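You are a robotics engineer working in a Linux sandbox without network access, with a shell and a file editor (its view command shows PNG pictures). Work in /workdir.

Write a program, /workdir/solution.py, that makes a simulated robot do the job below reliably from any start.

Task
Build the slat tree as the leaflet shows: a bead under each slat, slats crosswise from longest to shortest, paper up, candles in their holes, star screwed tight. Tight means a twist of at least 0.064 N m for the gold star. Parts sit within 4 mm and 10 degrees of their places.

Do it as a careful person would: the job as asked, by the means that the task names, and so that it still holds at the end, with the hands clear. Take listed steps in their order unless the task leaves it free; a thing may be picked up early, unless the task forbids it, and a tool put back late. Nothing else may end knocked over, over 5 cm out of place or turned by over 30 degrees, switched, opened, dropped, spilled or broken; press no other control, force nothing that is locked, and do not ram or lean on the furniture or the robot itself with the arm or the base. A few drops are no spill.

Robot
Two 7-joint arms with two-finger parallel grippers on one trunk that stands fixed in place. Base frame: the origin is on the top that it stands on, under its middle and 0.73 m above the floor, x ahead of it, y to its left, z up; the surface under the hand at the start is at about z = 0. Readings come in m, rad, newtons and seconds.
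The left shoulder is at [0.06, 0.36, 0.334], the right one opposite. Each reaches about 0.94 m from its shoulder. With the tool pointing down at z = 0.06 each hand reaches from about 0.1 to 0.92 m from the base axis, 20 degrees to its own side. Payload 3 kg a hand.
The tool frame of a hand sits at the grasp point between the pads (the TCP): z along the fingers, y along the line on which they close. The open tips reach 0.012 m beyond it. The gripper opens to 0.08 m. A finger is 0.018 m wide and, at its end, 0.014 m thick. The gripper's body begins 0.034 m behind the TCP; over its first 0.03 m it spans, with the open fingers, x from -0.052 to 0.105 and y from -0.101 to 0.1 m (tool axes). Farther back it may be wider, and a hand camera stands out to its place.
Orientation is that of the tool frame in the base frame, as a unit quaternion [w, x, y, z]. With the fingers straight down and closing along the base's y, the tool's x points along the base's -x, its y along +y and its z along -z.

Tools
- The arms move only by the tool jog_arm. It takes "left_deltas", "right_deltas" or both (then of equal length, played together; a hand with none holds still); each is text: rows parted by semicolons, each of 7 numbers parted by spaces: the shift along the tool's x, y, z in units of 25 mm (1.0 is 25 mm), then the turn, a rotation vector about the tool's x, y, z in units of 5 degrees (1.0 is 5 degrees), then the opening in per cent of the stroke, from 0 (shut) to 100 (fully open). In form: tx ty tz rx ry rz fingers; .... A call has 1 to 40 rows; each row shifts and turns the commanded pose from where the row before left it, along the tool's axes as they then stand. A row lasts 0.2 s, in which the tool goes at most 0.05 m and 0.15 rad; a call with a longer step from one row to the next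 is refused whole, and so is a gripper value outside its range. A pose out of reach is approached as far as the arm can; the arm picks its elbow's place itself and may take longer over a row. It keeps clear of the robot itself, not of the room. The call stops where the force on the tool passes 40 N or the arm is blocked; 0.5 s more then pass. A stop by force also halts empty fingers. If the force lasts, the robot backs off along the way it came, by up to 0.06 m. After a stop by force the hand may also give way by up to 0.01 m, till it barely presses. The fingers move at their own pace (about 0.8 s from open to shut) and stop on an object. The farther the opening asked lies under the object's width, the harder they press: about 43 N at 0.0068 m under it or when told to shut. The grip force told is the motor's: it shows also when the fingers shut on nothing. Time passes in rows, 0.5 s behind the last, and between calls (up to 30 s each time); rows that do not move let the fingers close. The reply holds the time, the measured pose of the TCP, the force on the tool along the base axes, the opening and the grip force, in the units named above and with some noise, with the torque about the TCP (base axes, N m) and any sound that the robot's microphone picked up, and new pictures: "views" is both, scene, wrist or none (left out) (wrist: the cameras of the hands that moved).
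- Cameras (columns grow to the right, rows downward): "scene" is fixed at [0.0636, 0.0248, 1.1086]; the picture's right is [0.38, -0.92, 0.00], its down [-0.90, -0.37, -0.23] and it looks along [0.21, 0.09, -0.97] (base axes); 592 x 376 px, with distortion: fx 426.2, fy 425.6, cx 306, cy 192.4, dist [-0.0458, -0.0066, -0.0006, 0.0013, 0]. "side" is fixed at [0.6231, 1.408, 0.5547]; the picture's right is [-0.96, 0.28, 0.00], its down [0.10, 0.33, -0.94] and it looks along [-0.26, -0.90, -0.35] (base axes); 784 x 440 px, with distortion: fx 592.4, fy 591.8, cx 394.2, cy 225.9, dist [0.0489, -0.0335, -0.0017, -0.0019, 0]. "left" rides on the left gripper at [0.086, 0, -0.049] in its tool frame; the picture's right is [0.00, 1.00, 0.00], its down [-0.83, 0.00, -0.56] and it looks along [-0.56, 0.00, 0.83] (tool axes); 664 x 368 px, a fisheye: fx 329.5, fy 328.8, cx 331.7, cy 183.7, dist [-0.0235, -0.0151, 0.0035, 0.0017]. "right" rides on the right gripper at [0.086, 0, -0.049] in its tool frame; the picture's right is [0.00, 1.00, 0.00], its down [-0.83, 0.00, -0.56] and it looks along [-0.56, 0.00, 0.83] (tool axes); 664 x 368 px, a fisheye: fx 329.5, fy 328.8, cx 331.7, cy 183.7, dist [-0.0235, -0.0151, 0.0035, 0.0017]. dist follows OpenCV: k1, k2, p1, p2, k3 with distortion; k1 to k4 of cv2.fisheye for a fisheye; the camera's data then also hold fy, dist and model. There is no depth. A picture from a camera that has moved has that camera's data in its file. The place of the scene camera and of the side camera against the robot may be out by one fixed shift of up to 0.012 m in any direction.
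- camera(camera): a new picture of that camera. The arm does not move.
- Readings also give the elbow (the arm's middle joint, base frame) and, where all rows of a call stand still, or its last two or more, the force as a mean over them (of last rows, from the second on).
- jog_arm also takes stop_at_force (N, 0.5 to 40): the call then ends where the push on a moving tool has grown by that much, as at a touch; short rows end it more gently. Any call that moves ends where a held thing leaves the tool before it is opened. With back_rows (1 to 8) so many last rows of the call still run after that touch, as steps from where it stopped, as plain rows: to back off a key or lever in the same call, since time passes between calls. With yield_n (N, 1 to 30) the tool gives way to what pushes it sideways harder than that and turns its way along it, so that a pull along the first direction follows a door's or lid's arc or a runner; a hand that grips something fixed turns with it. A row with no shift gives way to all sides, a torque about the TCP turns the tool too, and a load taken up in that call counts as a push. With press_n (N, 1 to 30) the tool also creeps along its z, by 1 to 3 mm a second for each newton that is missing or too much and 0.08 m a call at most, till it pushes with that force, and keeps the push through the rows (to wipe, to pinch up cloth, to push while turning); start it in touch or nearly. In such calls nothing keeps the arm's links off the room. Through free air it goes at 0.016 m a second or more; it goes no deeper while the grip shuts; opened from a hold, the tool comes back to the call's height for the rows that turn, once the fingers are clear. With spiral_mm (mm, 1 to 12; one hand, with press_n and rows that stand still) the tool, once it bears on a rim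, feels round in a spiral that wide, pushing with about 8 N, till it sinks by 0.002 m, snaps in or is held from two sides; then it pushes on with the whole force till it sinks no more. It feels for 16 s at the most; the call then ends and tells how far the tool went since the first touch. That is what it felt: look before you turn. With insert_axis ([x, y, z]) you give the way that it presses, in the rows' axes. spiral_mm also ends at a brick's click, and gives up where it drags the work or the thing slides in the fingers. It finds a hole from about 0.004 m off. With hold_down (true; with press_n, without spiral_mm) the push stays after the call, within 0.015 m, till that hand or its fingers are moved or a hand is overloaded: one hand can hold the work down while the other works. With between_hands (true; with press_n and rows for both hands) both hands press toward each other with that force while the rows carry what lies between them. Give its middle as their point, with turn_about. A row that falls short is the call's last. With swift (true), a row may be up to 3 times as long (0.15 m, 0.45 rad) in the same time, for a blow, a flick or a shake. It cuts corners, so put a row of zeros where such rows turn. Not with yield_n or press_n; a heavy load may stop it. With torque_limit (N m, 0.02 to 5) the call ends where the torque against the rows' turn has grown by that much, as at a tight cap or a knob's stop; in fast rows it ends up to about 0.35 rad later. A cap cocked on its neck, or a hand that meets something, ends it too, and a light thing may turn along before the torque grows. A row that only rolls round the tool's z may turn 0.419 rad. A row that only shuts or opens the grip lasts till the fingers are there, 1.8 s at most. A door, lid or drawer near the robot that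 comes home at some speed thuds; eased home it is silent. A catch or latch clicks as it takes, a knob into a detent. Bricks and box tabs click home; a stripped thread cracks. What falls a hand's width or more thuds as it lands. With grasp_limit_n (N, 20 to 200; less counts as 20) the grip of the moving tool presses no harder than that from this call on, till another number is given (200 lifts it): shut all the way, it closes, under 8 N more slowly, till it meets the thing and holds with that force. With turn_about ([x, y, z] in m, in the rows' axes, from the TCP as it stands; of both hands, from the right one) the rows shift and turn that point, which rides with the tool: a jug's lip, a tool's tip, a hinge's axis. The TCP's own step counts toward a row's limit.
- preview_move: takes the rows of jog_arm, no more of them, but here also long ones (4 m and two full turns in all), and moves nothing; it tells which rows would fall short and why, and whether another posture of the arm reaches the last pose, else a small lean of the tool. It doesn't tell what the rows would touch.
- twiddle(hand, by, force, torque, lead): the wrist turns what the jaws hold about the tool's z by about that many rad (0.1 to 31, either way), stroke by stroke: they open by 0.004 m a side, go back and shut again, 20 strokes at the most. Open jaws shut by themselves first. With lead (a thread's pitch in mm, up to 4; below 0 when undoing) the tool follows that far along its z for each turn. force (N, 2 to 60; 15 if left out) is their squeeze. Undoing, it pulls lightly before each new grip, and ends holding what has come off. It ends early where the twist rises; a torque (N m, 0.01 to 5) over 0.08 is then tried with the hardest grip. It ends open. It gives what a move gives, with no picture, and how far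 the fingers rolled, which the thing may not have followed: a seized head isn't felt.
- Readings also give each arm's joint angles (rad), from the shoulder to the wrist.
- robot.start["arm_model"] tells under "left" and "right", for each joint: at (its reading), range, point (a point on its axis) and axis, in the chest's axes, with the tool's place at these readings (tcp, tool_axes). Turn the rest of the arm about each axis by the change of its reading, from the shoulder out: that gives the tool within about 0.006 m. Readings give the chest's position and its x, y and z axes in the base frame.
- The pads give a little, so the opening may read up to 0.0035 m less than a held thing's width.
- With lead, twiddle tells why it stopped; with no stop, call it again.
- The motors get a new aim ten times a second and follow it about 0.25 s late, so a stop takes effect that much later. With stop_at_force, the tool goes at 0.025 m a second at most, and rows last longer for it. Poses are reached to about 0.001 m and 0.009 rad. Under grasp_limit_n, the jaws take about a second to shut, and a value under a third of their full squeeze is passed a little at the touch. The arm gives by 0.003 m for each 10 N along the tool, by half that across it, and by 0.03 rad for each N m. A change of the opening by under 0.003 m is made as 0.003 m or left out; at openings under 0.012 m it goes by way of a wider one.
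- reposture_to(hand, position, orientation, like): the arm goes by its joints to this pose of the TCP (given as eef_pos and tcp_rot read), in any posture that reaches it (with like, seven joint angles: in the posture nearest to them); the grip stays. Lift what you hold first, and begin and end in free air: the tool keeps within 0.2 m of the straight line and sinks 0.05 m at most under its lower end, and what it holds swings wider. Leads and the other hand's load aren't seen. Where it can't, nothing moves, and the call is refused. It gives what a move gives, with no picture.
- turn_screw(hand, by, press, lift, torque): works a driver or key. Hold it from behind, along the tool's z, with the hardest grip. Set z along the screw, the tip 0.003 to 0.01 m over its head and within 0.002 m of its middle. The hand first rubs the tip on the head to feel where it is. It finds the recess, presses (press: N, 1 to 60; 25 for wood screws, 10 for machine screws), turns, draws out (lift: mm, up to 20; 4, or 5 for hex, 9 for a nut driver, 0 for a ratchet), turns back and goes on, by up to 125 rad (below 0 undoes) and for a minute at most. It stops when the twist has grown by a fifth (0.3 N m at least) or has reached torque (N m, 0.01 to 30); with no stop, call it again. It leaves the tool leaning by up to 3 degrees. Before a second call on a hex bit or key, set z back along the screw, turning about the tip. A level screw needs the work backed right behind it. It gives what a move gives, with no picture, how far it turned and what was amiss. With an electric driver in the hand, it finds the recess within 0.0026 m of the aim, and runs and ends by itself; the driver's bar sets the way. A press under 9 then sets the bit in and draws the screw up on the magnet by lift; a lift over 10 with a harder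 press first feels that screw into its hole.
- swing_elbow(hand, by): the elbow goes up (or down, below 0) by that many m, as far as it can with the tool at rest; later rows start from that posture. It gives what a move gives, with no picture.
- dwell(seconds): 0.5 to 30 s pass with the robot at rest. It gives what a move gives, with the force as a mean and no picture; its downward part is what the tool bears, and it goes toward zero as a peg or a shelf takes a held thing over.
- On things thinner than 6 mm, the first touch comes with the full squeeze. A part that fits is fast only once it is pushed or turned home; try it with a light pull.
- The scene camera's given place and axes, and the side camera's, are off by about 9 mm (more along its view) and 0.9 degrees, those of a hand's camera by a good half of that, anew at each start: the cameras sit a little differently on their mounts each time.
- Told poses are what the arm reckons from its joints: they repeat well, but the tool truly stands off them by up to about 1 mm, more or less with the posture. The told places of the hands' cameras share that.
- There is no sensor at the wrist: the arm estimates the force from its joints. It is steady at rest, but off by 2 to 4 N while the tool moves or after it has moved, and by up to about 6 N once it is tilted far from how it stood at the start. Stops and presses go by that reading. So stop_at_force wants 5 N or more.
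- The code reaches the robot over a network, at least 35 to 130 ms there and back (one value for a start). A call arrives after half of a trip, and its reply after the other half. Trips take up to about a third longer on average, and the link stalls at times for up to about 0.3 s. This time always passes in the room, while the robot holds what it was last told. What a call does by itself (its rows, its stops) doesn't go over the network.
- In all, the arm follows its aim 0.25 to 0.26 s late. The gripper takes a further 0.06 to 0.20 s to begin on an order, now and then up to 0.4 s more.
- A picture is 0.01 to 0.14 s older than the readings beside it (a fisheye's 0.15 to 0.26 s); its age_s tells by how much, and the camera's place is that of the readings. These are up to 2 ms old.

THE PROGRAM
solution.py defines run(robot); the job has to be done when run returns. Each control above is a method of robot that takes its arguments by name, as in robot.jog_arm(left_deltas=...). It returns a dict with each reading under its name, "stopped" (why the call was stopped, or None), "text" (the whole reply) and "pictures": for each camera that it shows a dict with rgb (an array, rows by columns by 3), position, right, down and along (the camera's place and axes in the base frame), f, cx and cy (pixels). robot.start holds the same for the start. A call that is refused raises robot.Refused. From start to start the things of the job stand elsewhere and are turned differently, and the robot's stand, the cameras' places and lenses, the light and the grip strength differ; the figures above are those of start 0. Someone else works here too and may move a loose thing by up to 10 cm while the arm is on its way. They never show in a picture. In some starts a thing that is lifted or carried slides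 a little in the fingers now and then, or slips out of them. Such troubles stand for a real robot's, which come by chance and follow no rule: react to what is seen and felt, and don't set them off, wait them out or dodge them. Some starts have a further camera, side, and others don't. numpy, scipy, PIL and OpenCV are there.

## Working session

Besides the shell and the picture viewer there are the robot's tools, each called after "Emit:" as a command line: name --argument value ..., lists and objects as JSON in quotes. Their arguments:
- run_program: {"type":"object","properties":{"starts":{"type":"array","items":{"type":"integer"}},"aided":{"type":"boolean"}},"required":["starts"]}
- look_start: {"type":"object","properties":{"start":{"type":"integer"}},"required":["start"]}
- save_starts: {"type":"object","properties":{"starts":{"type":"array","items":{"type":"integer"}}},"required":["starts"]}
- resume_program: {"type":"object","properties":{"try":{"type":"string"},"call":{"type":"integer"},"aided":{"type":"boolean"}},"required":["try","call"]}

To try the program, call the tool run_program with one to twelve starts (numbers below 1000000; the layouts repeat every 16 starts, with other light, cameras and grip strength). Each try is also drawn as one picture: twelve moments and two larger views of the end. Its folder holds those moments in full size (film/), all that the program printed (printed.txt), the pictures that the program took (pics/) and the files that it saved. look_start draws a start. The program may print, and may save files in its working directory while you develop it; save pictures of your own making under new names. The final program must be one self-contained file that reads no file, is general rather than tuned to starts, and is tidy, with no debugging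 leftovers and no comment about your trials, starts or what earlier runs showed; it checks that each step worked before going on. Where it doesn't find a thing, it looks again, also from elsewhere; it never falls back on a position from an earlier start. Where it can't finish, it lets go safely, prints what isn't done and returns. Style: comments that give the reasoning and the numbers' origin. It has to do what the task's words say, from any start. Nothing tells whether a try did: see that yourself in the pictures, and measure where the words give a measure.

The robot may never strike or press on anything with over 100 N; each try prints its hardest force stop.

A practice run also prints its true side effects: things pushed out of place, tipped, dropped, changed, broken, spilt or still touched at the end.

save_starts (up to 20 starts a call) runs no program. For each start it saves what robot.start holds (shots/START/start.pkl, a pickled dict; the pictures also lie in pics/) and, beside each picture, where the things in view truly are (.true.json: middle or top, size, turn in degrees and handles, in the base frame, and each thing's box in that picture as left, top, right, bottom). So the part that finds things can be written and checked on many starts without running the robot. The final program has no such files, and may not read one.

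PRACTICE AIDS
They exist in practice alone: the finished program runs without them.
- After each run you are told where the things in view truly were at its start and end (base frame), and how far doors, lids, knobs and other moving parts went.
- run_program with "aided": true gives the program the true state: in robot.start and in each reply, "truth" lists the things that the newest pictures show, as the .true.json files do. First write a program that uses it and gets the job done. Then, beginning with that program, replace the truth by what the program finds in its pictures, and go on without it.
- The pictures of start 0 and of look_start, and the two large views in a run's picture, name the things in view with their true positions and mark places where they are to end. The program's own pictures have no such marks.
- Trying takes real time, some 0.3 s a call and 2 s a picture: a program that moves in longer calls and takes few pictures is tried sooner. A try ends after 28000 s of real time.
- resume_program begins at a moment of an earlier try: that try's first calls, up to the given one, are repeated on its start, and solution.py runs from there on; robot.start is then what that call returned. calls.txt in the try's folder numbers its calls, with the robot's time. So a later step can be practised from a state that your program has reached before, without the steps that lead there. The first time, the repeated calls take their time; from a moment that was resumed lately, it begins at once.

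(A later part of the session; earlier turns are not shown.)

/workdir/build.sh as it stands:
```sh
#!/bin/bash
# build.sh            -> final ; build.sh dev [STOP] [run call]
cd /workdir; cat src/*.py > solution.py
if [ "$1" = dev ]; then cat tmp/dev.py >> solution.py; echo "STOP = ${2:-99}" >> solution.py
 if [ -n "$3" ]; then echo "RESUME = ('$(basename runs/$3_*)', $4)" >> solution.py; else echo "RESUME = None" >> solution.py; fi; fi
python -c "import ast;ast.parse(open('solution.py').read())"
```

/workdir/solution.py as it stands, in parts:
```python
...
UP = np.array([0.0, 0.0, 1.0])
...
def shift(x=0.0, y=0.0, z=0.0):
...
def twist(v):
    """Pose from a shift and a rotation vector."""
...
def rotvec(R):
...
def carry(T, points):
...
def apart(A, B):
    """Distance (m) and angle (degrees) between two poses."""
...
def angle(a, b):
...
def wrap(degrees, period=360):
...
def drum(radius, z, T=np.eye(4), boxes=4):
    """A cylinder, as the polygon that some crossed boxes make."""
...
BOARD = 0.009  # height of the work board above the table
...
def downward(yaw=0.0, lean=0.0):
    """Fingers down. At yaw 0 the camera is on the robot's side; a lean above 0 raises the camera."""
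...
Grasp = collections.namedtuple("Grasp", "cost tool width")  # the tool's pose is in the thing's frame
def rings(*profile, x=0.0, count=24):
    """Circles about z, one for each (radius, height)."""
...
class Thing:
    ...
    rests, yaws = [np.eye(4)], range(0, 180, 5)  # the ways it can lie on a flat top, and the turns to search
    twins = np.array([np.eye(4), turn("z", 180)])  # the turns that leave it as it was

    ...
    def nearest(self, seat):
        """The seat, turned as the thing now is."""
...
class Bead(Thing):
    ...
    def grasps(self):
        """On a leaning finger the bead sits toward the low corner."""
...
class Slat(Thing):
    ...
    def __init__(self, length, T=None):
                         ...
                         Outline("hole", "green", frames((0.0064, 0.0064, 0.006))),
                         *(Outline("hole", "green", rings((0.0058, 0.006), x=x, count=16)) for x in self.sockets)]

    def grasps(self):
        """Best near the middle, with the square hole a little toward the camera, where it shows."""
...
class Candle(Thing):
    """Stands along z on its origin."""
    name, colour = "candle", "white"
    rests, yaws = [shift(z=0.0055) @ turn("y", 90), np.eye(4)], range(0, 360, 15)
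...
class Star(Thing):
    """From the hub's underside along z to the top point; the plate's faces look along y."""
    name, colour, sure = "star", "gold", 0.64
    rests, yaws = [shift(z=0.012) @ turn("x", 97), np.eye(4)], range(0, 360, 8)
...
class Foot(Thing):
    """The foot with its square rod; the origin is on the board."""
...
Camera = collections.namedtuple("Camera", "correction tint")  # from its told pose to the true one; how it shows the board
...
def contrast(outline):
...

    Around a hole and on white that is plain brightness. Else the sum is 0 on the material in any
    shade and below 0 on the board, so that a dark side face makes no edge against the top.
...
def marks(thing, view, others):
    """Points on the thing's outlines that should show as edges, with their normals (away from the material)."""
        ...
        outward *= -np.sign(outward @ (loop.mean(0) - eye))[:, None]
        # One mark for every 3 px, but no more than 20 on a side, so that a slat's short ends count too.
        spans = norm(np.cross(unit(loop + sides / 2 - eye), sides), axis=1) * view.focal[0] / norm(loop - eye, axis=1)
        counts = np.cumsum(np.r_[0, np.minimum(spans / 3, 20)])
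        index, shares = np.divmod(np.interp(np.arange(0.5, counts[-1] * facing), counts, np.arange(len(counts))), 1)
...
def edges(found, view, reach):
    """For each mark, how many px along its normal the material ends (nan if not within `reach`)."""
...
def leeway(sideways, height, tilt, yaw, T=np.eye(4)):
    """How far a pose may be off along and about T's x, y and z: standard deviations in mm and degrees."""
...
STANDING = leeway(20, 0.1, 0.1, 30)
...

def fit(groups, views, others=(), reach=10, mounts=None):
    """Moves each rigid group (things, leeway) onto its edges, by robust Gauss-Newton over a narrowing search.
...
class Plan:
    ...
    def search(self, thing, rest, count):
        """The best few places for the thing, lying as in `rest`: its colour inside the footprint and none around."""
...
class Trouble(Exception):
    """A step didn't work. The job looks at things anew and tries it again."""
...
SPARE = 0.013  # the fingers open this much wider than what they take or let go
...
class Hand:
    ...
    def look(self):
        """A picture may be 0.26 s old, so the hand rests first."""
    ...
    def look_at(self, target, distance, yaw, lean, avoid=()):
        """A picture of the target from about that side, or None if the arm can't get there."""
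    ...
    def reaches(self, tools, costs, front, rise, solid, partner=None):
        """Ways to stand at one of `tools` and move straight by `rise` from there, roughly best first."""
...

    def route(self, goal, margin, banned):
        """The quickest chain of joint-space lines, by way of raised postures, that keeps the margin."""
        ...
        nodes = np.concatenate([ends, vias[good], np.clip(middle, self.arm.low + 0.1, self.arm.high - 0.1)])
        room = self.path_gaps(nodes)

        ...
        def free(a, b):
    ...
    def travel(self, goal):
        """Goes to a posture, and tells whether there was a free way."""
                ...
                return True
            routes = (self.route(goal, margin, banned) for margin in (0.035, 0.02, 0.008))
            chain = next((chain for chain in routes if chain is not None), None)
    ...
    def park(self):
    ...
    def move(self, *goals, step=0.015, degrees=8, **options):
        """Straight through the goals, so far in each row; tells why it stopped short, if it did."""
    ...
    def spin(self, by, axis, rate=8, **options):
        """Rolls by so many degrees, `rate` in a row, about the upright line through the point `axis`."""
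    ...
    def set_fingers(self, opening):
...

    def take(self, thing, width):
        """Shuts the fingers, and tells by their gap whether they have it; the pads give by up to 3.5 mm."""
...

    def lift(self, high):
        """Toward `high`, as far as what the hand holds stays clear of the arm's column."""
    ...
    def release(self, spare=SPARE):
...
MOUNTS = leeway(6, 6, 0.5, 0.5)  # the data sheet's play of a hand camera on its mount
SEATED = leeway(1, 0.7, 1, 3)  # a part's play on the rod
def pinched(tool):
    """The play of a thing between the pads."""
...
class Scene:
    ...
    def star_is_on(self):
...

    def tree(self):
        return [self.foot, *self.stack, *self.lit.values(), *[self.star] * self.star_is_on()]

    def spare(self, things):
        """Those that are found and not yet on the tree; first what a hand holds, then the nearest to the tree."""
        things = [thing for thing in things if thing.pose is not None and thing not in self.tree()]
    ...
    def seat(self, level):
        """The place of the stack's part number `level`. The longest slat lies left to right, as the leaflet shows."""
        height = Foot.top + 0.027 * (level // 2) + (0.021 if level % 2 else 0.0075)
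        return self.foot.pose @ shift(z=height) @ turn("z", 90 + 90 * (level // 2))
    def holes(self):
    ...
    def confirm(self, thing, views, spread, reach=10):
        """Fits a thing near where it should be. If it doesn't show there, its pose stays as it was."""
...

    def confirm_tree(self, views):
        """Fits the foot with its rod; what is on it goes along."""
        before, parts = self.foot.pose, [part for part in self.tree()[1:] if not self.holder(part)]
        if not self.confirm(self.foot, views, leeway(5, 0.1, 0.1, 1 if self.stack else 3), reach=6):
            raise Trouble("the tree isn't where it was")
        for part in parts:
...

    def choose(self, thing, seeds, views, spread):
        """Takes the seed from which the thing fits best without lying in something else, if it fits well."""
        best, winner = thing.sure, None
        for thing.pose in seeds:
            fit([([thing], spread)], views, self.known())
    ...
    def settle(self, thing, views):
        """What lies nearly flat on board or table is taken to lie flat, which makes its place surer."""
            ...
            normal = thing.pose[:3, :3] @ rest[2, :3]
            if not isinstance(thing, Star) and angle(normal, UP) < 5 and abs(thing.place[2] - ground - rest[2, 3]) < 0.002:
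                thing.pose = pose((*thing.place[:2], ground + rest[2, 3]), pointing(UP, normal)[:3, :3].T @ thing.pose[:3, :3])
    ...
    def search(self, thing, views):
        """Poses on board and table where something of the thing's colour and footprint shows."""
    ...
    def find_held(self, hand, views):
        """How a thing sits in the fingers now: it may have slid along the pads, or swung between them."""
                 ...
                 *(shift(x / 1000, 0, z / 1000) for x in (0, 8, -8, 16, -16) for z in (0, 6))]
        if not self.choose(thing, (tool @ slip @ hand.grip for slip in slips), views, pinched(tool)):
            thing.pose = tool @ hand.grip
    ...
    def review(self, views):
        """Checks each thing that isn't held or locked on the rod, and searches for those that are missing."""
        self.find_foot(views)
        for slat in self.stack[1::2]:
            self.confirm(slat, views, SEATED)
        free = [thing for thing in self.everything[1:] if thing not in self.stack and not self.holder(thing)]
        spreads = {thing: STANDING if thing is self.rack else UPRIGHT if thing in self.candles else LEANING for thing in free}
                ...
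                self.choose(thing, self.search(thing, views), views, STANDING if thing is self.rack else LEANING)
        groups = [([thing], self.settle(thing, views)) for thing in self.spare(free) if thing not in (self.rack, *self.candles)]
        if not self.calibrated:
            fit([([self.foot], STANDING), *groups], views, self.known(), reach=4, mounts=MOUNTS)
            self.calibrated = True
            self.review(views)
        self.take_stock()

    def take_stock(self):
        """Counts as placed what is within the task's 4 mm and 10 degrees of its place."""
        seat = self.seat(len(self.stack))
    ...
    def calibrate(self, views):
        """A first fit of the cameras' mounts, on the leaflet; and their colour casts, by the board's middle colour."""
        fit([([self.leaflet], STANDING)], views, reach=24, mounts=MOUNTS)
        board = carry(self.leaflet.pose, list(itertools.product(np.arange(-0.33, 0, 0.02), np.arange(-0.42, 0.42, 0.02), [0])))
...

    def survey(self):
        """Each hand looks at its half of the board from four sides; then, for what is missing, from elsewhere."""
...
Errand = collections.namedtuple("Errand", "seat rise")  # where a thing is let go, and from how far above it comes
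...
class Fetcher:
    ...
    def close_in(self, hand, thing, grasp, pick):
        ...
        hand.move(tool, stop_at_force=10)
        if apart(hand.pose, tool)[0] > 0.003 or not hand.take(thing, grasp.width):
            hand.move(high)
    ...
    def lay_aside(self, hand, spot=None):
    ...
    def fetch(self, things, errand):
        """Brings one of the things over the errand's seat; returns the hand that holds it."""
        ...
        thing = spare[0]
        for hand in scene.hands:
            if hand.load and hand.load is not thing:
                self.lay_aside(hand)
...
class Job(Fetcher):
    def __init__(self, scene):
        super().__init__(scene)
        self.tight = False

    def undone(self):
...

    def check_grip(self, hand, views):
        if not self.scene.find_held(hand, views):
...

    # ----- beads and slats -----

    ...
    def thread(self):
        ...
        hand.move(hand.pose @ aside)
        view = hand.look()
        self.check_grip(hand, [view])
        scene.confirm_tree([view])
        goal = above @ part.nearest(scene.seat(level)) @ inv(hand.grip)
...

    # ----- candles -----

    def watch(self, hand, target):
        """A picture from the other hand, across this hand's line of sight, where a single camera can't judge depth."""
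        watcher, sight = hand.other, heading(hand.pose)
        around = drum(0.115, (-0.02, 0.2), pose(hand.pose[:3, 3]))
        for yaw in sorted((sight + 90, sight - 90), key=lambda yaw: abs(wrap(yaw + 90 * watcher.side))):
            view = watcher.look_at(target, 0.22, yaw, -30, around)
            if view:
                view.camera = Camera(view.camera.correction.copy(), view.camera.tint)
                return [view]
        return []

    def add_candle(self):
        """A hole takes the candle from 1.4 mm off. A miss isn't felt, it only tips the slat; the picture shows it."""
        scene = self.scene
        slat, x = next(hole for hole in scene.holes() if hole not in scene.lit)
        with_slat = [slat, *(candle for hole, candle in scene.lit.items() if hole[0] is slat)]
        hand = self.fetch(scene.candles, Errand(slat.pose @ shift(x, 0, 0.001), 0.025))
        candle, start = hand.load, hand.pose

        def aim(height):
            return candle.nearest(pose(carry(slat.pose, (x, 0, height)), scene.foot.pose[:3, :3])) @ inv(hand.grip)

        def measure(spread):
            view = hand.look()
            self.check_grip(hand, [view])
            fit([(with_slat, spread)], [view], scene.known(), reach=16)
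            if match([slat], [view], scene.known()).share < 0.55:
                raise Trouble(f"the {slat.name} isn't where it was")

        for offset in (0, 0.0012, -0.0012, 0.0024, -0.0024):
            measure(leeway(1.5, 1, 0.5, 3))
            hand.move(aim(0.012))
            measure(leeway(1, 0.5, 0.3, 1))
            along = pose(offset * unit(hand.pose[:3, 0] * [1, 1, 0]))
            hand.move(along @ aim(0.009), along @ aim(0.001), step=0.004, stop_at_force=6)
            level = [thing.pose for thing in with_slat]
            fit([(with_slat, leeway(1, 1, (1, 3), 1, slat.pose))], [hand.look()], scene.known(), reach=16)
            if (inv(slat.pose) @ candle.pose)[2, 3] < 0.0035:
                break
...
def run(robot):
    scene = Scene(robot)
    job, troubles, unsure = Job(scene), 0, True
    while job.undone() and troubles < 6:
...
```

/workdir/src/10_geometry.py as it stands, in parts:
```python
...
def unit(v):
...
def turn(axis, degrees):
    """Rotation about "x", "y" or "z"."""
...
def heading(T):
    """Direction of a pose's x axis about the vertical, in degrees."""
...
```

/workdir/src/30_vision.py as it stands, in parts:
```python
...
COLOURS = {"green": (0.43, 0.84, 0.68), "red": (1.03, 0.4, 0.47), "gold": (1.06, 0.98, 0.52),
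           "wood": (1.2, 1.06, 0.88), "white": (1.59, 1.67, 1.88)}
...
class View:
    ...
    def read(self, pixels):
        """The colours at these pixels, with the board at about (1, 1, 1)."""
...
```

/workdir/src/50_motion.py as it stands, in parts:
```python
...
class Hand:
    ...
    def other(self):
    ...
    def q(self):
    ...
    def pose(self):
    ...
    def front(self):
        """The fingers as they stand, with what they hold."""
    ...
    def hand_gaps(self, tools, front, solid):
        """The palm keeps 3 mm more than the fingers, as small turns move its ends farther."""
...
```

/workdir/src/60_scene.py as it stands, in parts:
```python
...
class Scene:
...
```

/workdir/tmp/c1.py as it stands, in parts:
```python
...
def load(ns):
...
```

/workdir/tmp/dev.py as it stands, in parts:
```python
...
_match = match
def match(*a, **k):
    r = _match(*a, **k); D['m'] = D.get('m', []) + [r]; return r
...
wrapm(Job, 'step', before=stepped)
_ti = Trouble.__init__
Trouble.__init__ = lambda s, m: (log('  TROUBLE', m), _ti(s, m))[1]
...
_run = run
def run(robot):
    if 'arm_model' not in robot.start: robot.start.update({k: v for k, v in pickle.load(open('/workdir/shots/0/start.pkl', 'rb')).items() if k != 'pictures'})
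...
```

```bash
cd /workdir && sed -n 743,764p runs/027_start0/log.txt | cut -c1-190; sed -n 799,812p runs/027_start0/log.txt | cut -c1-190;  sed -n 871,952p runs/027_start0/log.txt | cut -c1-190 | sed 's/ gap / g/'
```

```text
STEP 11 0 call 543 t=1026 real 1014 cpu 152
     way 80 mm slat 0.6s left cost 4.1 grasp 0.0 lean 0 yaw -47
   #544 repo r t=1030 [ 399.7 -330.2  399.8] F [0.3 0.4 1. ] Tz -0.10 gap 42.7  
   #545 repo l t=1033 [ 40.9 843.1 419.6] F [ 1.1 -0.5  0.5] Tz 0.21 gap 43.3  
   #546 repo l t=1036 [537.1 525.8 201. ] F [ 1.  -1.9  0.6] Tz -0.01 gap 43.3  
   #547 repo l t=1037 [536.9 526.   82.7] F [ 1.1 -1.7  0. ] Tz 0.02 gap 43.3  
   #549 camera left
     fit 80 mm slat True 0.91/1.00 [531.5 530.9  15.2] h132.3 ERR [ 1.5 -0.1  0.2] tilt 0/0 yaw 0.3
   #550 jog_ l t=1040 [536.8 524.   81.9] F [ 0.9 -1.7  0.6] Tz -0.04 gap 43.3  
   #551 jog_ l t=1043 [537.  525.3  22.8] F [ 0.9 -0.3  1.3] Tz 0.12 gap 43.3 stop_=10  
   #552 jog_ l t=1045 [536.9 525.4  22.5] F [ 0.5 -0.3  0.7] Tz 0.14 gap 29.2  
   #553 jog_ l t=1046 [536.1 524.   82.7] F [ 1.3 -0.6  0. ] Tz -0.03 gap 29.2  
   #554 repo l t=1049 [541.5 407.3 420.1] F [ 0.8 -1.   0.6] Tz -0.04 gap 29.2  
   #555 repo l t=1051 [366.4 229.2 261.1] F [ 0.5 -1.1  0.6] Tz 0.06 gap 29.2  
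   #556 jog_ l t=1052 [367.4 274.4 260.6] F [ 1.3 -1.9  1.7] Tz 0.07 gap 29.2  
   #558 camera left
     fit 80 mm slat True 0.78/0.64 0.79/0.65 0.34/0.61 0.19/0.96 0.36/0.58 0.78/0.64 0.33/0.58 0.29/0.64..15 [360.2 274.9 253.8] h179.0 ERR [1.2 0.9 0.8] tilt 1/0 yaw -0.0
     fit foot True 0.62/0.32 [358.4 228.8   8.5] h-0.8 
   #559 jog_ l t=1055 [366.  228.3 260.3] F [ 1.2 -0.4  0.2] Tz -0.06 gap 29.2  
   #560 jog_ l t=1057 [366.7 228.5 220.6] F [ 2.2 -0.7  0.5] Tz 0.02 gap 29.2 stop_=6 STOP stopped in row 4 (left hand): the force on the tool changed by as much as was asked; the commanded 
   #561 jog_ l t=1059 [364.4 229.1 260.1] F [ 0.5 -1.4 -0.2] Tz -0.08 gap 29.2  
  TROUBLE the 80 mm slat met the rod's end
STEP 11 0 call 588 t=1114 real 1120 cpu 163
   #589 repo r t=1118 [ 400.1 -330.4  400.1] F [-0.3  1.7  1.8] Tz -0.02 gap 42.7  
   #590 repo l t=1121 [359.4 741.1 420.3] F [ 0.2 -0.5 -0.8] Tz 0.07 gap 29.2  
   #591 repo l t=1123 [366.6 228.8 260.1] F [1.5 0.7 1.9] Tz 0.11 gap 29.2  
   #592 jog_ l t=1125 [366.9 274.  260.2] F [ 0.3 -0.2  0.8] Tz 0.16 gap 29.2  
   #594 camera left
     fit 80 mm slat False 0.72/0.64 0.72/0.64 0.72/0.64 0.18/0.94 0.31/0.61 0.72/0.64 0.31/0.62 0.32/0.63..15  
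  == lay_aside
   #595 repo l t=1129 [ 370.2 -115.   200.1] F [ 0.4 -1.2  1.2] Tz 0.18 gap 29.2  
   #596 repo l t=1130 [315.4 -31.   72.6] F [ 1.3 -1.5  0. ] Tz 0.10 gap 29.2  
   #597 jog_ l t=1133 [315.8 -31.1  23.3] F [ 1.8 -1.1  2.4] Tz 0.11 gap 29.2 stop_=6  
   #598 jog_ l t=1134 [315.8 -31.   23.2] F [ 1.4 -1.1  0.8] Tz 0.09 gap 43.3  
   #599 jog_ l t=1136 [315.9 -30.6  72.2] F [ 1.7 -0.1  0.1] Tz -0.01 gap 43.3  
  TROUBLE the 80 mm slat has shifted in the fingers
STEP 12 0 call 645 t=1219 real 1219 cpu 175
     way candle 0.7s left cost 6.2 grasp 0.0 lean 23 yaw 133
   #646 repo r t=1223 [ 399.7 -330.   399.9] F [1.4 0.4 0.9] Tz -0.07 g43.3  
   #647 jog_ l t=1224 [-240.1  739.9  419.8] F [ 0.4 -1.1  1.6] Tz 0.04 g24.3  
   #648 repo l t=1228 [212.1 819.4 420.2] F [ 1.3 -2.2  0.6] Tz 0.17 g24.3  
   #649 repo l t=1231 [529.8 248.5 420.3] F [ 0.7 -1.1  0.4] Tz -0.06 g24.3  
   #650 repo l t=1233 [404.   67.5 103.4] F [ 0.1 -0.5  0.9] Tz 0.07 g24.3  
   #652 camera left
     fit candle True 0.77/0.77 [407.1  65.8   9.3] h76.5 ERR [ 1.5 -2.6 -0.3] tilt 5/0
     way candle 0.7s left cost 5.1 grasp 0.0 lean 17 yaw 122
   #653 repo l t=1236 [404.8  66.3 105.4] F [ 1.  -0.9  0.2] Tz 0.06 g24.3  
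   #655 camera left
     fit candle True 0.79/0.76 [406.7  65.    9.5] h87.0 ERR [ 1.2 -2.6 -0.2] tilt 7/0
   #656 jog_ l t=1238 [404.   65.9 105.1] F [ 0.8  0.  -0.2] Tz -0.02 g24.3  
   #657 jog_ l t=1241 [405.1  66.8  45.2] F [-0.3 -0.8  1.6] Tz 0.29 g24.3 stop_=10  
   #658 jog_ l t=1242 [405.1  66.8  45.3] F [-0.3 -0.8  1.8] Tz 0.28 g9.9  
   #659 jog_ l t=1244 [404.   66.2 104.3] F [0.1 0.  0.6] Tz 0.07 g9.9  
   #660 repo l t=1247 [543.5 344.1 420.6] F [ 1.9 -2.1  0.5] Tz 0.03 g9.9  
   #661 repo l t=1250 [359.9 334.  128.9] F [ 2.4 -1.7  1. ] Tz 0.10 g9.9  
   #663 camera left
     fit candle True 0.81/0.60 [361.3 326.1  93.4] h-121.1 ERR [ 1.3 -1.8 -0.2] tilt 5/6
   #664 jog_ l t=1252 [360.3 335.7 114. ] F [ 1.1 -2.3  0.6] Tz 0.10 g9.9  
   #666 camera left
     fit candle True 0.82/0.60 [361.6 330.3  77.7] h-121.0 ERR [ 1.3 -1.5  0.2] tilt 1/2
   #667 jog_ l t=1255 [360.4 335.5 103.4] F [ 0.4 -1.7  2.4] Tz 0.21 g9.9 stop_=6  
   #669 camera left
   #670 jog_ l t=1257 [360.3 335.5 103.3] F [ 0.3 -1.9  1.9] Tz 0.20 g23.8  
   #671 jog_ l t=1258 [359.9 335.2 128.6] F [ 1.6 -2.   1.9] Tz -0.16 g23.8  
   #673 camera left
     fit candle True 0.93/0.89 [361.6 331.4  68.8] h-120.6 ERR [ 1.7 -1.2 -0.7] tilt 2/1
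STEP 12 1 call 673 t=1259 real 1269 cpu 178
     way candle 0.7s right cost 4.4 grasp 0.0 lean 22 yaw 45
   #674 repo l t=1263 [287.9 787.3 420.3] F [ 0.9 -0.6  0.7] Tz 0.18 g23.8  
   #675 repo l t=1266 [-239.1  738.7  419.5] F [ 1.4 -0.4  0.4] Tz 0.19 g23.8  
   #676 jog_ r t=1267 [ 399.7 -329.9  399.8] F [0.5 0.8 0.6] Tz -0.12 g24.3  
   #677 repo r t=1270 [403.3  24.7 103.7] F [-0.9  0.5 -0.1] Tz -0.06 g24.3  
   #679 camera right
     fit candle True 0.79/0.73 [401.9  25.7   7.9] h89.8 ERR [-0.8 -1.1 -1.7] tilt 4/0
   #680 jog_ r t=1272 [402.4  24.3 104.1] F [-0.7  0.9 -0.5] Tz -0.08 g24.3  
   #681 jog_ r t=1274 [401.4  25.6  44.4] F [-0.8  0.   1. ] Tz -0.06 g24.3 stop_=10  
   #682 jog_ r t=1276 [401.4  25.5  44.4] F [-1.2  0.1  1.7] Tz -0.11 g9.9  
   #683 jog_ r t=1277 [400.8  24.4 105.1] F [ 0.6  1.4 -1.1] Tz -0.21 g9.9  
   #684 repo r t=1279 [359.2 126.  126.2] F [ 0.   1.8 -0.7] Tz -0.08 g9.9  
   #686 camera right
     fit candle True 0.97/0.74 [359.1 129.3  90.4] h134.4 ERR [-0.9  0.9 -0.1] tilt 2/0
   #687 jog_ r t=1281 [358.6 122.4 114. ] F [ 0.5  1.8 -0.5] Tz -0.11 g9.9  
   #689 camera right
     fit candle True 0.87/0.80 [357.8 126.6  78.1] h134.5 ERR [-1.1  0.7 -0.4] tilt 0/2
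   #690 jog_ r t=1284 [358.9 123.2 102.5] F [0.1 1.9 0.7] Tz -0.01 g9.9 stop_=6  
   #692 camera right
   #693 jog_ r t=1286 [358.5 123.2 102.6] F [0.3 1.4 0.4] Tz 0.02 g23.8  
   #694 jog_ r t=1287 [358.5 123.1 125.5] F [0.6 0.9 0.4] Tz -0.09 g23.8  
   #696 camera right
     fit candle True 0.95/0.86 [358.4 127.1  68.6] h134.4 ERR [-0.5 -0.5 -0.9] tilt 1/1
STEP 12 2 call 696 t=1288 real 1305 cpu 179
     way candle 1.8s right cost 4.8 grasp 0.0 lean 21 yaw 58
   #697 repo r t=1291 [359.2 122.9 146.2] F [0.4 0.4 0.2] Tz -0.02 g23.8  
   #698 repo r t=1292 [403.5 -17.4 103.8] F [2.3 0.2 0.1] Tz 0.08 g23.8  
   #700 camera right
     fit candle True 0.77/0.75 [401.6 -17.3   8.1] h94.8 ERR [-1.1 -1.6 -1.5] tilt 5/0
   #701 jog_ r t=1294 [401.2 -17.5 104.6] F [ 1.1 -0.2 -0.2] Tz 0.02 g23.8  
   #702 jog_ r t=1297 [401.8 -17.8  44. ] F [ 0.4  1.  -1.5] Tz 0.08 g23.8 stop_=10  
   #703 jog_ r t=1298 [401.8 -17.9  43.9] F [ 0.8  1.1 -1.4] Tz 0.10 g9.2  
   #704 jog_ r t=1300 [401.6 -18.2 104.7] F [-1.   1.2  0.9] Tz -0.15 g9.2  
   #705 repo r t=1302 [400.5 -18.3 200.2] F [-0.2  0.7  0.4] Tz -0.10 g9.2  
   #706 repo r t=1306 [270.2 229.9 200.2] F [ 0.4  1.9 -0.8] Tz -0.06 g9.2  
   #707 repo r t=1306 [269.7 230.7 154.2] F [0.2 2.  1.1] Tz -0.03 g9.2  
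   #709 camera right
     fit candle True 0.84/0.79 [275.3 229.8 118.6] h29.6 ERR [ 2.4 -0.4 -0.9] tilt 3/0
   #710 jog_ r t=1308 [266.5 230.6 140.2] F [0.7 2.3 0.7] Tz -0.14 g9.2  
   #712 camera right
     fit candle True 0.96/0.73 [273.3 229.7 105.3] h29.1 ERR [ 2.9 -0.2 -0.2] tilt 1/2
   #713 jog_ r t=1311 [265.3 230.7 128.6] F [ 1.5  1.5 -0.3] Tz -0.01 g9.2 stop_=6  
   #715 camera right
   #716 jog_ r t=1313 [265.2 230.8 128.8] F [ 0.8  1.5 -0.6] Tz -0.02 g24.1  
   #717 jog_ r t=1314 [265.3 230.6 154.3] F [-0.1  1.2 -1.3] Tz -0.10 g24.1  
   #719 camera right
     fit candle True 0.94/0.85 [272.8 230.5  94.9] h29.1 ERR [ 1.1 -0.6 -1.6] tilt 1/3
STEP 12 3 call 719 t=1315 real 1345 cpu 182
     way candle 0.8s left cost 4.4 grasp 0.0 lean 21 yaw -48
  TROUBLE no free way for the right arm
  TROUBLE no free way for the right arm
```

```bash
cd /workdir && cat >> tmp/v.py <<'EOF'
def ckpt(run,n):
    sc=Scene(FakeRobot(0)); load_state(sc,pickle.load(open(glob.glob('/workdir/runs/%s*/ck.pkl'%run)[0],'rb'))[n]); return sc
EOF
cat > tmp/c2.py <<'EOF'
exec(open('/workdir/tmp/v.py').read())
sc=ckpt('027',719); h=sc.hands[1]; q=h.q[None]; T=h.arm.tools(q); print(h.q,h.pose[:3,3]*1000,T[0,:3,3]*1000,heading(h.pose@turn('z',180)))
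print('gaps',h.path_gaps(q)*1000,h.hand_gaps(T,h.front(),sc.obstacles())*1000,h.arm_gaps(q,h.front(),sc.obstacles(),h.other.q)*1000)
for d in ((0,0,.02),(0,0,.05),(0,0,.1),(0,0,.16),(0,0,.22),(0,-.1,.05)):
    g=pose(d)@T[0]; qq,ok=h.arm.solve(q,g[None],15); print(d,ok,h.path_gaps(qq)*1000,h.hand_gaps(g[None],h.front(),sc.obstacles())*1000,h.arm_gaps(qq,h.front(),sc.obstacles(),h.other.q)*1000)
EOF
python tmp/c2.py
```

```text
[ 1.43  0.45 -0.12  1.98 -0.61  0.72  1.81] [265.3 230.7 154.2] [264.81 230.63 153.93] -1.5659240785146922
gaps [9.29] [9.29] [10.77]
(0, 0, 0.02) [ True] [8.36] [18.34] [8.36]
(0, 0, 0.05) [ True] [5.] [37.] [5.]
(0, 0, 0.1) [ True] [-5.02] [37.] [-5.02]
(0, 0, 0.16) [ True] [-19.58] [37.] [-19.58]
(0, 0, 0.22) [ True] [-33.92] [37.] [-33.92]
(0, -0.1, 0.05) [ True] [16.31] [37.] [16.31]
```

```bash
cd /workdir && cat > tmp/ed.py <<'EOF'
def sub(f,a,b):
    import glob
    f=glob.glob('/workdir/src/%s*'%f)[0] if len(f)==2 else f
    s=open(f).read(); assert s.count(a)==1,(f,s.count(a),a); open(f,'w').write(s.replace(a,b))
def between(f,a,z,b):
    import glob
    f=glob.glob('/workdir/src/%s*'%f)[0] if len(f)==2 else f
    s=open(f).read(); assert s.count(a)==1,(f,s.count(a),a); i=s.index(a); j=s.index(z,i+1) if z else len(s); open(f,'w').write(s[:i]+b+s[j:])
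EOF
cat > tmp/c3.py <<'EOF'
exec(open('/workdir/tmp/v.py').read())
C0=contrast
for k in (None,.8,.9,.95,1.0):
    def contrast(o,k=k):
        c=np.array(COLOURS[o.colour]); return C0(o) if k is None or o.kind!='hole' else unit(c-k*c.mean())*1.0
    out=[]
    for name,ns in (('held',[106,142,181,223,276,518]),('hover',[97,172,214,267,463,509,549]),('tree',[148,187,229,282,663,666,686,689,709,712]),('far',[56,59,62,65,70,73,77,80])):
        R=[]
        for n in ns:
            sc,v=rec('027',n)
            for t in sc.slats:
                if t.pose is None or (name=='held')!=bool(sc.holder(t)): continue
                o=t.outlines; t.outlines=o[1:]; R.append(residuals(t,[v],sc.known(),4)); t.outlines=o
        R=np.concatenate(R); 
        for nm,m in (('sq',abs(R[:,0])<8),('rd',abs(R[:,0])>8)):
            if m.sum()>5: out.append('%s/%s n%d %.2f %+.2f sd%.2f'%(name,nm,m.sum(),(abs(R[m,6])<1.5).mean(),np.nanmedian(R[m,6]),1.48*np.nanmedian(abs(R[m,6]-np.nanmedian(R[m,6])))))
    print(k,*out,sep=' | ')
EOF
python tmp/c3.py
```

```text
None | held/sq n281 0.66 -0.17 sd0.71 | held/rd n121 0.88 -0.39 sd0.63 | hover/sq n468 0.80 +0.11 sd0.77 | hover/rd n159 0.82 +0.08 sd1.08 | tree/sq n111 0.86 +0.14 sd0.47 | tree/rd n386 0.82 -0.18 sd0.92 | far/sq n331 0.98 +0.02 sd0.38 | far/rd n257 0.92 -0.01 sd0.53
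0.8 | held/sq n281 0.81 -0.30 sd0.69 | held/rd n121 0.91 -0.67 sd0.58 | hover/sq n468 0.84 +0.06 sd0.71 | hover/rd n159 0.84 -0.01 sd1.01 | tree/sq n111 0.90 +0.12 sd0.47 | tree/rd n386 0.87 -0.21 sd0.83 | far/sq n331 0.98 +0.03 sd0.36 | far/rd n257 0.94 +0.04 sd0.47
0.9 | held/sq n281 0.82 -0.38 sd0.65 | held/rd n121 0.78 -0.92 sd0.55 | hover/sq n468 0.86 -0.02 sd0.71 | hover/rd n159 0.85 -0.14 sd0.94 | tree/sq n111 0.92 +0.13 sd0.44 | tree/rd n386 0.90 -0.22 sd0.76 | far/sq n331 1.00 +0.04 sd0.34 | far/rd n257 0.99 +0.09 sd0.39
0.95 | held/sq n281 0.88 -0.46 sd0.70 | held/rd n121 0.60 -1.30 sd0.78 | hover/sq n468 0.88 -0.09 sd0.64 | hover/rd n159 0.86 -0.19 sd0.89 | tree/sq n111 0.95 +0.15 sd0.42 | tree/rd n386 0.93 -0.29 sd0.65 | far/sq n331 0.99 +0.04 sd0.30 | far/rd n257 1.00 +0.12 sd0.32
1.0 | held/sq n281 0.78 -0.54 sd0.82 | held/rd n121 0.16 -2.68 sd1.23 | hover/sq n468 0.85 -0.33 sd0.72 | hover/rd n159 0.81 -0.29 sd1.05 | tree/sq n111 0.95 +0.20 sd0.41 | tree/rd n386 0.96 -0.25 sd0.68 | far/sq n331 0.98 +0.09 sd0.30 | far/rd n257 1.00 +0.27 sd0.29
```

```bash
cd /workdir && cat > tmp/e1.py <<'EOF'
exec(open('tmp/ed.py').read())
sub('20','rings((0.0058, 0.006), x=x','rings((0.00595, 0.006), x=x')
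between('30','    Around a hole and on white','Marks = ','''    On white that is plain brightness. Around a hole it is the depth of the colour, as the hole may be
    dark or show bare wood. Else the sum is 0 on the material in any shade and below 0 on the board,
    so that a dark side face makes no edge against the top.
    """
    colour = unit(COLOURS[outline.colour])
    if outline.colour == "white":
        return colour / 1.5
    return unit(colour - 0.95 * colour.mean()) if outline.kind == "hole" else unit(colour * colour.sum() - 1)


''')
sub('30',"but no more than 20 on a side, so that a slat's short ends count too.","but fewer on long sides, so that a slat's short ends count too.")
sub('30','np.minimum(spans / 3, 20)])','np.minimum(spans / 3, np.maximum(spans / 12, 20))])')
between('30','def fit(','def match(','''def fit(groups, views, others=(), reach=10, mounts=()):
    """Moves groups (things, leeway) onto their edges, by robust Gauss-Newton over a narrowing search.

    A thing may be in several groups, and cameras are fitted too if `mounts` lists them as (camera, leeway).
    Edges may also lie about a third of a pixel in or out in each view, since blur lets the brighter side grow.
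    """
    things = list({thing: None for group, _ in groups for thing in group})
    sigmas = block_diag(*(spread for _, spread in (*groups, *mounts)), 0.3 * np.eye(2 * len(views)))
    state, first_bias = np.zeros(len(sigmas)), 6 * (len(groups) + len(mounts))
    for span in (reach, reach, max(reach / 2, 3), max(reach / 4, 3), 2.5, 2):
        rows, misses = [], []
        for thing, (v, view) in itertools.product(things, enumerate(views)):
            found = marks(thing, view, others)
            offsets = edges(found, view, span)
            good = np.isfinite(offsets)
            points, slopes, T = found.points[good], found.slopes[good], view.pose
            row = np.zeros((len(points), len(sigmas)))
            for g, (group, _) in enumerate(groups):
                if thing in group:
                    row[:, 6 * g:6 * g + 6] = np.c_[slopes, np.cross(points - group[0].place, slopes)]
            for c, (camera, _) in enumerate(mounts, len(groups)):
                if camera is view.camera:
                    row[:, 6 * c:6 * c + 6] = -np.c_[slopes @ T[:3, :3], np.cross(points - T[:3, 3], slopes) @ T[:3, :3]]
            bias = first_bias + 2 * v + (found.weights[good].sum(axis=1) > 1)
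            row[np.arange(len(points)), bias] = 1
            rows.append(row)
            misses.append(offsets[good] - state[bias])
        J, miss, step = np.concatenate(rows) @ sigmas, np.concatenate(misses), np.zeros(len(sigmas))
        for scale in (span, span / 2, span / 3, span / 3):
            weighted = J.T / (1 + ((miss - J @ step) / scale) ** 2) ** 2 / max(1, span / 5) ** 2
            step = np.linalg.solve(weighted @ J + np.eye(len(step)), weighted @ miss - np.linalg.solve(sigmas, state))
        step = sigmas @ step
        state += step
        for g, (group, _) in enumerate(groups):
            pivot = pose(group[0].place)
            for thing in group:
                thing.pose = pivot @ twist(step[6 * g:6 * g + 6]) @ inv(pivot) @ thing.pose
        for c, (camera, _) in enumerate(mounts, len(groups)):
            camera.correction[:] = camera.correction @ twist(step[6 * c:6 * c + 6])


''')
# motion
between('50','    def route(self','        room = self.path_gaps(nodes)','''    def route(self, goal, margin, detours, banned):
        """The quickest chain of joint-space lines that keeps the margin, by way of raised postures and random detours."""
        ends = np.array([self.q, goal])
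        tools = self.arm.tools(ends)
        seeds, vias, random = [], [], np.random.default_rng(detours)
        for q, tool in zip(ends, tools):
            outward = unit((tool[:3, 3] - self.arm.shoulder) * [1, 1, 0])
            for height, out in itertools.product((0.0, 0.2, 0.31, 0.38), (0, 0.1, -0.1)):
                seeds.append(q)
                vias.append(pose(out * outward + UP * max(height - tool[2, 3], 0.02)) @ tool)
        for share in random.uniform(-0.5, 1.5, detours).clip(0, 1):
            seeds.append(ends[0] + share * (ends[1] - ends[0]))
            away = random.normal(size=3) * random.choice((0.03, 0.08, 0.15))
            vias.append(shift(*away[:2], abs(away[2])) @ self.arm.tools(seeds[-1][None])[0])
        vias, good = self.arm.solve(np.array(seeds), np.array(vias), rounds=15)
        between = np.linspace(*ends, 7)
        middle = np.tile(self.rest, (21, 1))  # high up, on bearings between the ends', with their rolls or one between
        middle[:, [0, 6]] = [(q[0] + q[2], roll) for q in between for roll in (q[6], *ends[:, 6])]
        nodes = np.concatenate([ends, vias[good], np.clip(middle, self.arm.low + 0.1, self.arm.high - 0.1)])
''')
sub('50','routes = (self.route(goal, margin, banned) for margin in (0.035, 0.02, 0.008))','routes = (self.route(goal, *effort, banned) for effort in ((0.035, 0), (0.02, 0), (0.015, 40), (0.008, 100)))')
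between('50','    def take(self','    def lift(','''    def take(self, thing, grasp):
        """Shuts the fingers, and tells by their gap whether they have it; the pads give by up to 3.5 mm."""
        self.set_fingers(0.0)
        if not grasp.width - 0.004 < self.gap < grasp.width + 0.002:
            self.set_fingers(grasp.width + SPARE)
            return False
        off = inv(self.pose) @ thing.pose @ grasp.tool
        centred = twist(np.r_[off[:3, 3], rotvec(off)] * [1, 0, 1, 0, 1, 0])  # the pads square it between them
        self.load, self.grip, self.width = thing, centred @ inv(grasp.tool), grasp.width
        return True

''')
sub('70','not hand.take(thing, grasp.width)','not hand.take(thing, grasp)')
# scene
between('60','    def tree(self)','    def spare(','''    def tree(self):
        parts = [self.foot, *self.stack, *self.lit.values(), *[self.star] * self.star_is_on()]
        return [part for part in parts if not self.holder(part)]

''')
sub('60','height = Foot.top + 0.027 * (level // 2) + (0.021 if level % 2 else 0.0075)','height = Foot.top + 0.0268 * (level // 2) + (0.0209 if level % 2 else 0.0074)')
between('60','    def confirm_tree(','    def choose(','''    def arrange(self):
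        """Sets the tree's parts where its build puts them. Only a slat's turn within its play, and the star, are free."""
        before = self.foot.pose
        self.foot.pose = shift(*before[:2, 3], BOARD) @ turn("z", heading(before))
        if self.star in self.tree():
            self.star.pose = self.foot.pose @ inv(before) @ self.star.pose
        for level, part in enumerate(self.stack):
            part.pose = pose(self.seat(level)[:3, 3]) @ turn("z", heading(part.pose))
        for (slat, x), candle in self.lit.items():
            candle.pose = slat.pose @ shift(x)

    def fit_tree(self, views, groups=(), mounts=(), tilt=0.3):
        """Fits the tree as these pictures show it, arm errors and all; each slat with its candles has a little play."""
        self.arrange()
        parts = self.tree()
        before = [part.pose for part in parts]
        slats = [([slat, *(candle for hole, candle in self.lit.items() if hole[0] is slat)], leeway(0.25, 0.2, tilt, 2))
                 for slat in self.stack[1::2]]
        fit([(parts, leeway(4, 0.7, 0.1, 1)), *slats, *groups], views, self.known(), reach=10, mounts=mounts)
        if match(parts, views, self.known()).share < 0.6:
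            for part, T in zip(parts, before):
                part.pose = T
            raise Trouble("the tree isn't where it was")

''')
sub('60','''            before, parts = self.foot.pose, [part for part in self.tree()[1:] if not self.holder(part)]
            with contextlib.suppress(Trouble):
                return self.confirm_tree(views)''','''            before, parts = self.foot.pose, self.tree()[1:]
            with contextlib.suppress(Trouble):
                return self.fit_tree(views)''')
sub('60','''        for slat in self.stack[1::2]:
            self.confirm(slat, views, SEATED)
''','')
between('60',"        groups = [([thing], self.settle","    def take_stock",'''        groups = [([thing], self.settle(thing, views)) for thing in self.spare(free) if thing not in (self.rack, *self.candles)]
        if not self.calibrated:
            self.calibrated = True
            groups.append(([self.foot], STANDING))
            fit(groups, views, self.known(), reach=4, mounts=[(hand.camera, MOUNTS) for hand in self.hands])
            self.review(views + [view for hand in self.hands for view in self.calibrate_closely(hand, groups)])
        self.take_stock()

''')
sub('60','''        fit([([self.leaflet], STANDING)], views, reach=24, mounts=MOUNTS)''','''        fit([([self.leaflet], STANDING)], views, reach=24, mounts=[(hand.camera, MOUNTS) for hand in self.hands])''')
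sub('60','''    def survey(self):''','''    def calibrate_closely(self, hand, groups):
        """Over the rod only the wrist rolls: the arm's own errors stay the same, and near and far things both show."""
        tools = np.array([pose(self.foot.place + 0.245 * UP) @ downward(yaw) for yaw in range(0, 360, 90)])
        over = next(hand.reaches(tools, np.zeros(4), hand.front(), np.zeros(3), self.obstacles()), None)
        middle, views = (hand.arm.low[6] + hand.arm.high[6]) / 2, []
        hand.other.park()
        for roll in (-2.1, 0, 2.1) if over else ():
            if hand.travel(np.r_[over.posture[:6], middle + roll]):
                views.append(hand.look())
        if len(views) == 3:
            fit(groups, views, self.known(), reach=5, mounts=[(hand.camera, leeway(1.5, 1.5, 0.3, 0.3))])
        return views

    def survey(self):''')
sub('60','''            if not isinstance(thing, Star) and angle(normal, UP) < 5 and''','''            if angle(normal, UP) < thing.flat and''')
sub('20','''    twins = np.array([np.eye(4), turn("z", 180)])''','''    flat = 5  # degrees within which it is taken to lie flat
    twins = np.array([np.eye(4), turn("z", 180)])''')
sub('20','name, colour = "candle", "white"','name, colour, flat = "candle", "white", 12')
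sub('20','name, colour, sure = "star", "gold", 0.64','name, colour, sure, flat = "star", "gold", 0.64, 0')
sub('60','''if not self.choose(thing, (tool @ slip @ hand.grip for slip in slips), views, pinched(tool)):''','''if not self.choose(thing, (tool @ slip @ hand.grip for slip in slips), views, pinched(tool), thing.sure - 0.08):''')
between('60','    def choose(','        for thing.pose in seeds','''    def choose(self, thing, seeds, views, spread, least=None):
        """Takes the seed from which the thing fits best without lying in something else, if it fits well."""
        best, winner = least or thing.sure, None
''')
between('80','    def check_grip','    # ----- beads','''    def watch(self, hand, target):
        """A picture from the other hand, across this hand's line of sight, along which one camera judges depth poorly."""
        watcher, sight = hand.other, heading(hand.pose)
        around = drum(0.115, (-0.02, 0.2), pose(hand.pose[:3, 3]))
        for yaw in sorted((sight + 90, sight - 90), key=lambda yaw: abs(wrap(yaw + 90 * watcher.side))):
            view = watcher.look_at(target, 0.26, yaw, -30, around)
            if view:
                return [view]
        return []

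    def sight(self, hand, target, watched):
        """Measures the held thing and the tree in the same pictures, so that the arms' own errors drop out."""
        scene, thing, views = self.scene, hand.load, [hand.look()]
        if not scene.find_held(hand, views):
            self.lay_aside(hand)
            raise Trouble(f"the {thing.name} has shifted in the fingers")
        scene.fit_tree(views)
        for view in self.watch(hand, target) if watched else ():
            view.camera = Camera(view.camera.correction.copy(), view.camera.tint)
            scene.fit_tree([*views, view], [([thing], pinched(hand.pose))], [(view.camera, leeway(2, 2, 0.2, 0.2))])
            hand.grip = inv(hand.pose) @ thing.pose

''')
between('80',"        view = hand.look()\n        self.check_grip(hand, [view])\n        scene.confirm_tree","    # ----- candles",'''        self.sight(hand, carry(scene.foot.pose, (0, 0, Foot.stud)), watched=self.troubles > 0)
        goal = above @ part.nearest(scene.seat(level)) @ inv(hand.grip)
        high = shift(z=0.05) @ goal
        hand.move(high)
        hand.move(goal, step=0.003, stop_at_force=6)
        if hand.pose[2, 3] - goal[2, 3] > 0.008:
            hand.move(high)
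            raise Trouble(f"the {part.name} met the rod's end")
        hand.release()
        hand.move(high, high @ aside)
        part.pose = part.nearest(scene.seat(level))
        view = hand.look()
        scene.fit_tree([view])
        part.pose = part.nearest(scene.seat(level))
        if scene.confirm(part, [view], SEATED):
            scene.take_stock()
        if len(scene.stack) == level:
            part.pose = None
            raise Trouble(f"the {part.name} didn't slide down to its place")

''')
between('80','    # ----- candles','def run(robot)','''    # ----- candles -----

    def add_candle(self):
        """A hole takes the candle from 1.4 mm off. A miss isn't felt, it only tips the slat; the picture shows it."""
        scene = self.scene
        slat, x = next(hole for hole in scene.holes() if hole not in scene.lit)
        hand = self.fetch(scene.candles, Errand(slat.pose @ shift(x, 0, 0.001), 0.025))
        candle, high = hand.load, hand.pose

        def aim(height):
            return candle.nearest(pose(carry(slat.pose, (x, 0, height))) @ turn("z", heading(candle.pose))) @ inv(hand.grip)

        self.sight(hand, candle.place, watched=False)
        for attempt in range(4):
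            hand.move(aim(0.013))
            self.sight(hand, candle.place, watched=attempt + self.troubles > 0)
            hand.move(aim(0.009), aim(0.001), step=0.003, stop_at_force=6)
            view = hand.look()
            fit([([slat], leeway(1, 1, (1, 3), 1, slat.pose))], [view], scene.known(), reach=16)
            if (inv(slat.pose) @ candle.pose)[2, 3] < 0.0035:
                break
            hand.move(shift(z=0.012) @ hand.pose)
            scene.arrange()
        else:
            raise Trouble("the candle doesn't go into its hole")
        hand.release()
        hand.move(shift(z=high[2, 3] - hand.pose[2, 3]) @ hand.pose)
        view = hand.look()
        scene.fit_tree([view])
        candle.pose = slat.pose @ shift(x)
        if scene.confirm(candle, [view], leeway(0.7, 2, 3, 1)):
            scene.take_stock()
        if (slat, x) not in scene.lit:
            candle.pose = None
            raise Trouble("the candle doesn't stand in its hole")

    # ----- the star -----

    def star_height(self):
        return (inv(self.scene.foot.pose) @ self.scene.star.pose)[2, 3]

    def set_star_on(self):
        """The bore takes the stud from 1 mm off, and then sinks 2.5 mm to the thread; else the hub stops on the stud."""
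        scene, star = self.scene, self.scene.star
        hand = self.fetch([star], Errand(scene.foot.pose @ shift(z=Foot.stud + 0.002), 0.03))
        hand.spin(-90 - hand.roll, star.place)

        def aim(height):
            return pose(carry(scene.foot.pose, (0, 0, Foot.stud + height))) @ turn("z", heading(star.pose)) @ inv(hand.grip)

        for _ in range(5):
            hand.move(aim(0.012))
            self.sight(hand, aim(0)[:3, 3] - 0.04 * UP, watched=True)
            hand.move(aim(0.008), aim(0.003), step=0.005)
            hand.move(aim(-0.005), step=0.001, stop_at_force=5)
            if self.star_height() < Foot.stud - 0.0014:
                return hand
        hand.move(aim(0.03))
        raise Trouble("the star doesn't go onto the stud")

    def turn_home(self, hand, axis):
        """One stroke in slow steps; tells whether the star has come to its seat, which is a hard stop.

        The loose foot must not turn along: pressed with 15 N it holds over 0.3 N m, so the wrist stops at 0.2.
        """
        while hand.roll < 85:
            if hand.spin(min(25, 90 - hand.roll), axis, rate=2, press_n=15, torque_limit=0.2):
                if hand.spin(6, axis, rate=1, press_n=15, torque_limit=0.2):
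                    return True
        return False

    def add_star(self):
        """Half turns, since the plate is the same after one. Two pictures from opposite sides show how each went."""
        scene, star = self.scene, self.scene.star
        hand = self.set_star_on()
        grasp, axis = Grasp(0, min(star.grasps(), key=lambda g: apart(g.tool, inv(hand.grip))[1]).tool, 0.01), star.place
        hand.other.park()
        for _ in range(24):
            if self.star_height() > Foot.shoulder + 0.001:
                hand.spin(90 - hand.roll, axis, press_n=6)
            else:
                self.tight = self.turn_home(hand, axis)
            hand.release(spare=0.056)
            views = [hand.look()]
            if self.tight:
                break
            hand.spin(-180, axis)
            views.append(hand.look())
            star.pose = pose(carry(scene.foot.pose, (0, 0, self.star_height()))) @ turn("z", heading(star.pose))
            scene.fit_tree(views, [([star], leeway(0.3, 2, 0.5, 5))])
            axis = star.place
            upright = pose(axis) @ turn("z", heading(star.pose))
            hand.move(min(upright @ star.twins @ grasp.tool, key=lambda tool: apart(tool, hand.pose)[1]))
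            if not hand.take(star, grasp._replace(tool=min(star.twins @ grasp.tool, key=lambda T: apart(star.pose @ T, hand.pose)[1]))):
                raise Trouble("the fingers missed the star")
        hand.move(shift(z=0.05) @ hand.pose)


''')
between('80','    job, troubles, unsure','    for hand in scene.hands:\n        with','''    job, unsure = Job(scene), True
    while job.undone() and job.troubles < 6:
        try:
            if unsure:
                scene.survey()
                unsure = False
            else:
                job.step()
                job.troubles = 0
        except (Trouble, robot.Refused) as trouble:
            print(f"Looking again: {trouble}")
            job.troubles, unsure = job.troubles + 1, True
''')
sub('80','        self.tight = False\n','        self.tight, self.troubles = False, 0\n')
sub('tmp/dev.py',"_ti = Trouble",'''def treed(s, r, dt, views, *a, **k):
    h = next((h for h in s.hands if h.load), None); x = ''
    if h: x = 'held-rod(tool) %s grip %s' % (h.pose[:3, :3].T @ ((h.load.place - carry(s.foot.pose, (0, 0, .2))) * [1000, 1000, 0]), (inv(h.pose) @ h.load.pose)[:3, 3] * 1000)
    if s.star_is_on(): x += ' star %s' % ((inv(s.foot.pose) @ s.star.pose)[:3, 3] * 1000) + ' h%.0f' % heading(s.star.pose)
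    log('     tree', len(views), shares(), s.foot.place * 1000, 'h%.1f tilt %.2f' % (heading(s.foot.pose), angle(s.foot.pose[:3, 2], UP)), x)
wrapm(Scene, 'fit_tree', treed, lambda *a, **k: shares())
wrapm(Hand, 'move', lambda h, r, dt, *g, **k: g and log('       off', (h.pose[:3, 3] - g[-1][:3, 3]) * 1000, '%.1f' % apart(h.pose, g[-1])[1], 'roll %.0f' % h.roll))
def camlog(s, *a, **k): log('     cams', *[np.r_[h.camera.correction[:3, 3] * 1000, np.degrees(rotvec(h.camera.correction)) * 10] for h in s.hands], s.foot.place * 1000)
wrapm(Scene, 'calibrate_closely', camlog, camlog)
_sight = Job.sight
Job.sight = lambda s, hand, target, watched: _sight(s, hand, target, watched or WATCH)
WATCH = os.path.exists('/workdir/tmp/WATCH')
_ti = Trouble''')
EOF
python tmp/e1.py && touch tmp/WATCH && ./build.sh dev && python -m pyflakes solution.py 2>&1 | head; cat >> tmp/c2.py <<'EOF'
for e in ((0.035, 0), (0.02, 0), (0.015, 40), (0.008, 100)):
    t=time.time(); r=h.route(h.rest,*e,[]); print(e,None if r is None else h.arm.tools(r)[:,:3,3],'%.1fs'%(time.time()-t))
sc,v=rec('027',558,'before'); h=v.hand; t=time.time(); sc.find_held(h,[v]); sc.fit_tree([v]); print(time.time()-t,sc.foot.place*1000,h.load.place*1000,match(sc.tree(),[v],sc.known()),match([h.load],[v],sc.known()))
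EOF
python tmp/c2.py | tail -12
```

```text
python3.13: No module named pyflakes
(0, 0, 0.1) [ True] [-5.02] [37.] [-5.02]
(0, 0, 0.16) [ True] [-19.58] [37.] [-19.58]
(0, 0, 0.22) [ True] [-33.92] [37.] [-33.92]
(0, -0.1, 0.05) [ True] [16.31] [37.] [16.31]
(0.035, 0) None 0.9s
(0.02, 0) None 1.0s
(0.015, 40) [[ 0.26  0.23  0.17]
 [ 0.34  0.25  0.32]
 [ 0.4  -0.33  0.4 ]] 1.4s
(0.008, 100) [[ 0.33  0.25  0.32]
 [ 0.4  -0.33  0.4 ]] 0.6s
0.14790010452270508 [360.03 230.51   9.58] [360.15 274.87 254.14] Match(share=np.float64(0.8725490196078431), seen=np.float64(0.18921367128437466)) Match(share=np.float64(0.9), seen=np.float64(0.6447368421052632))
```

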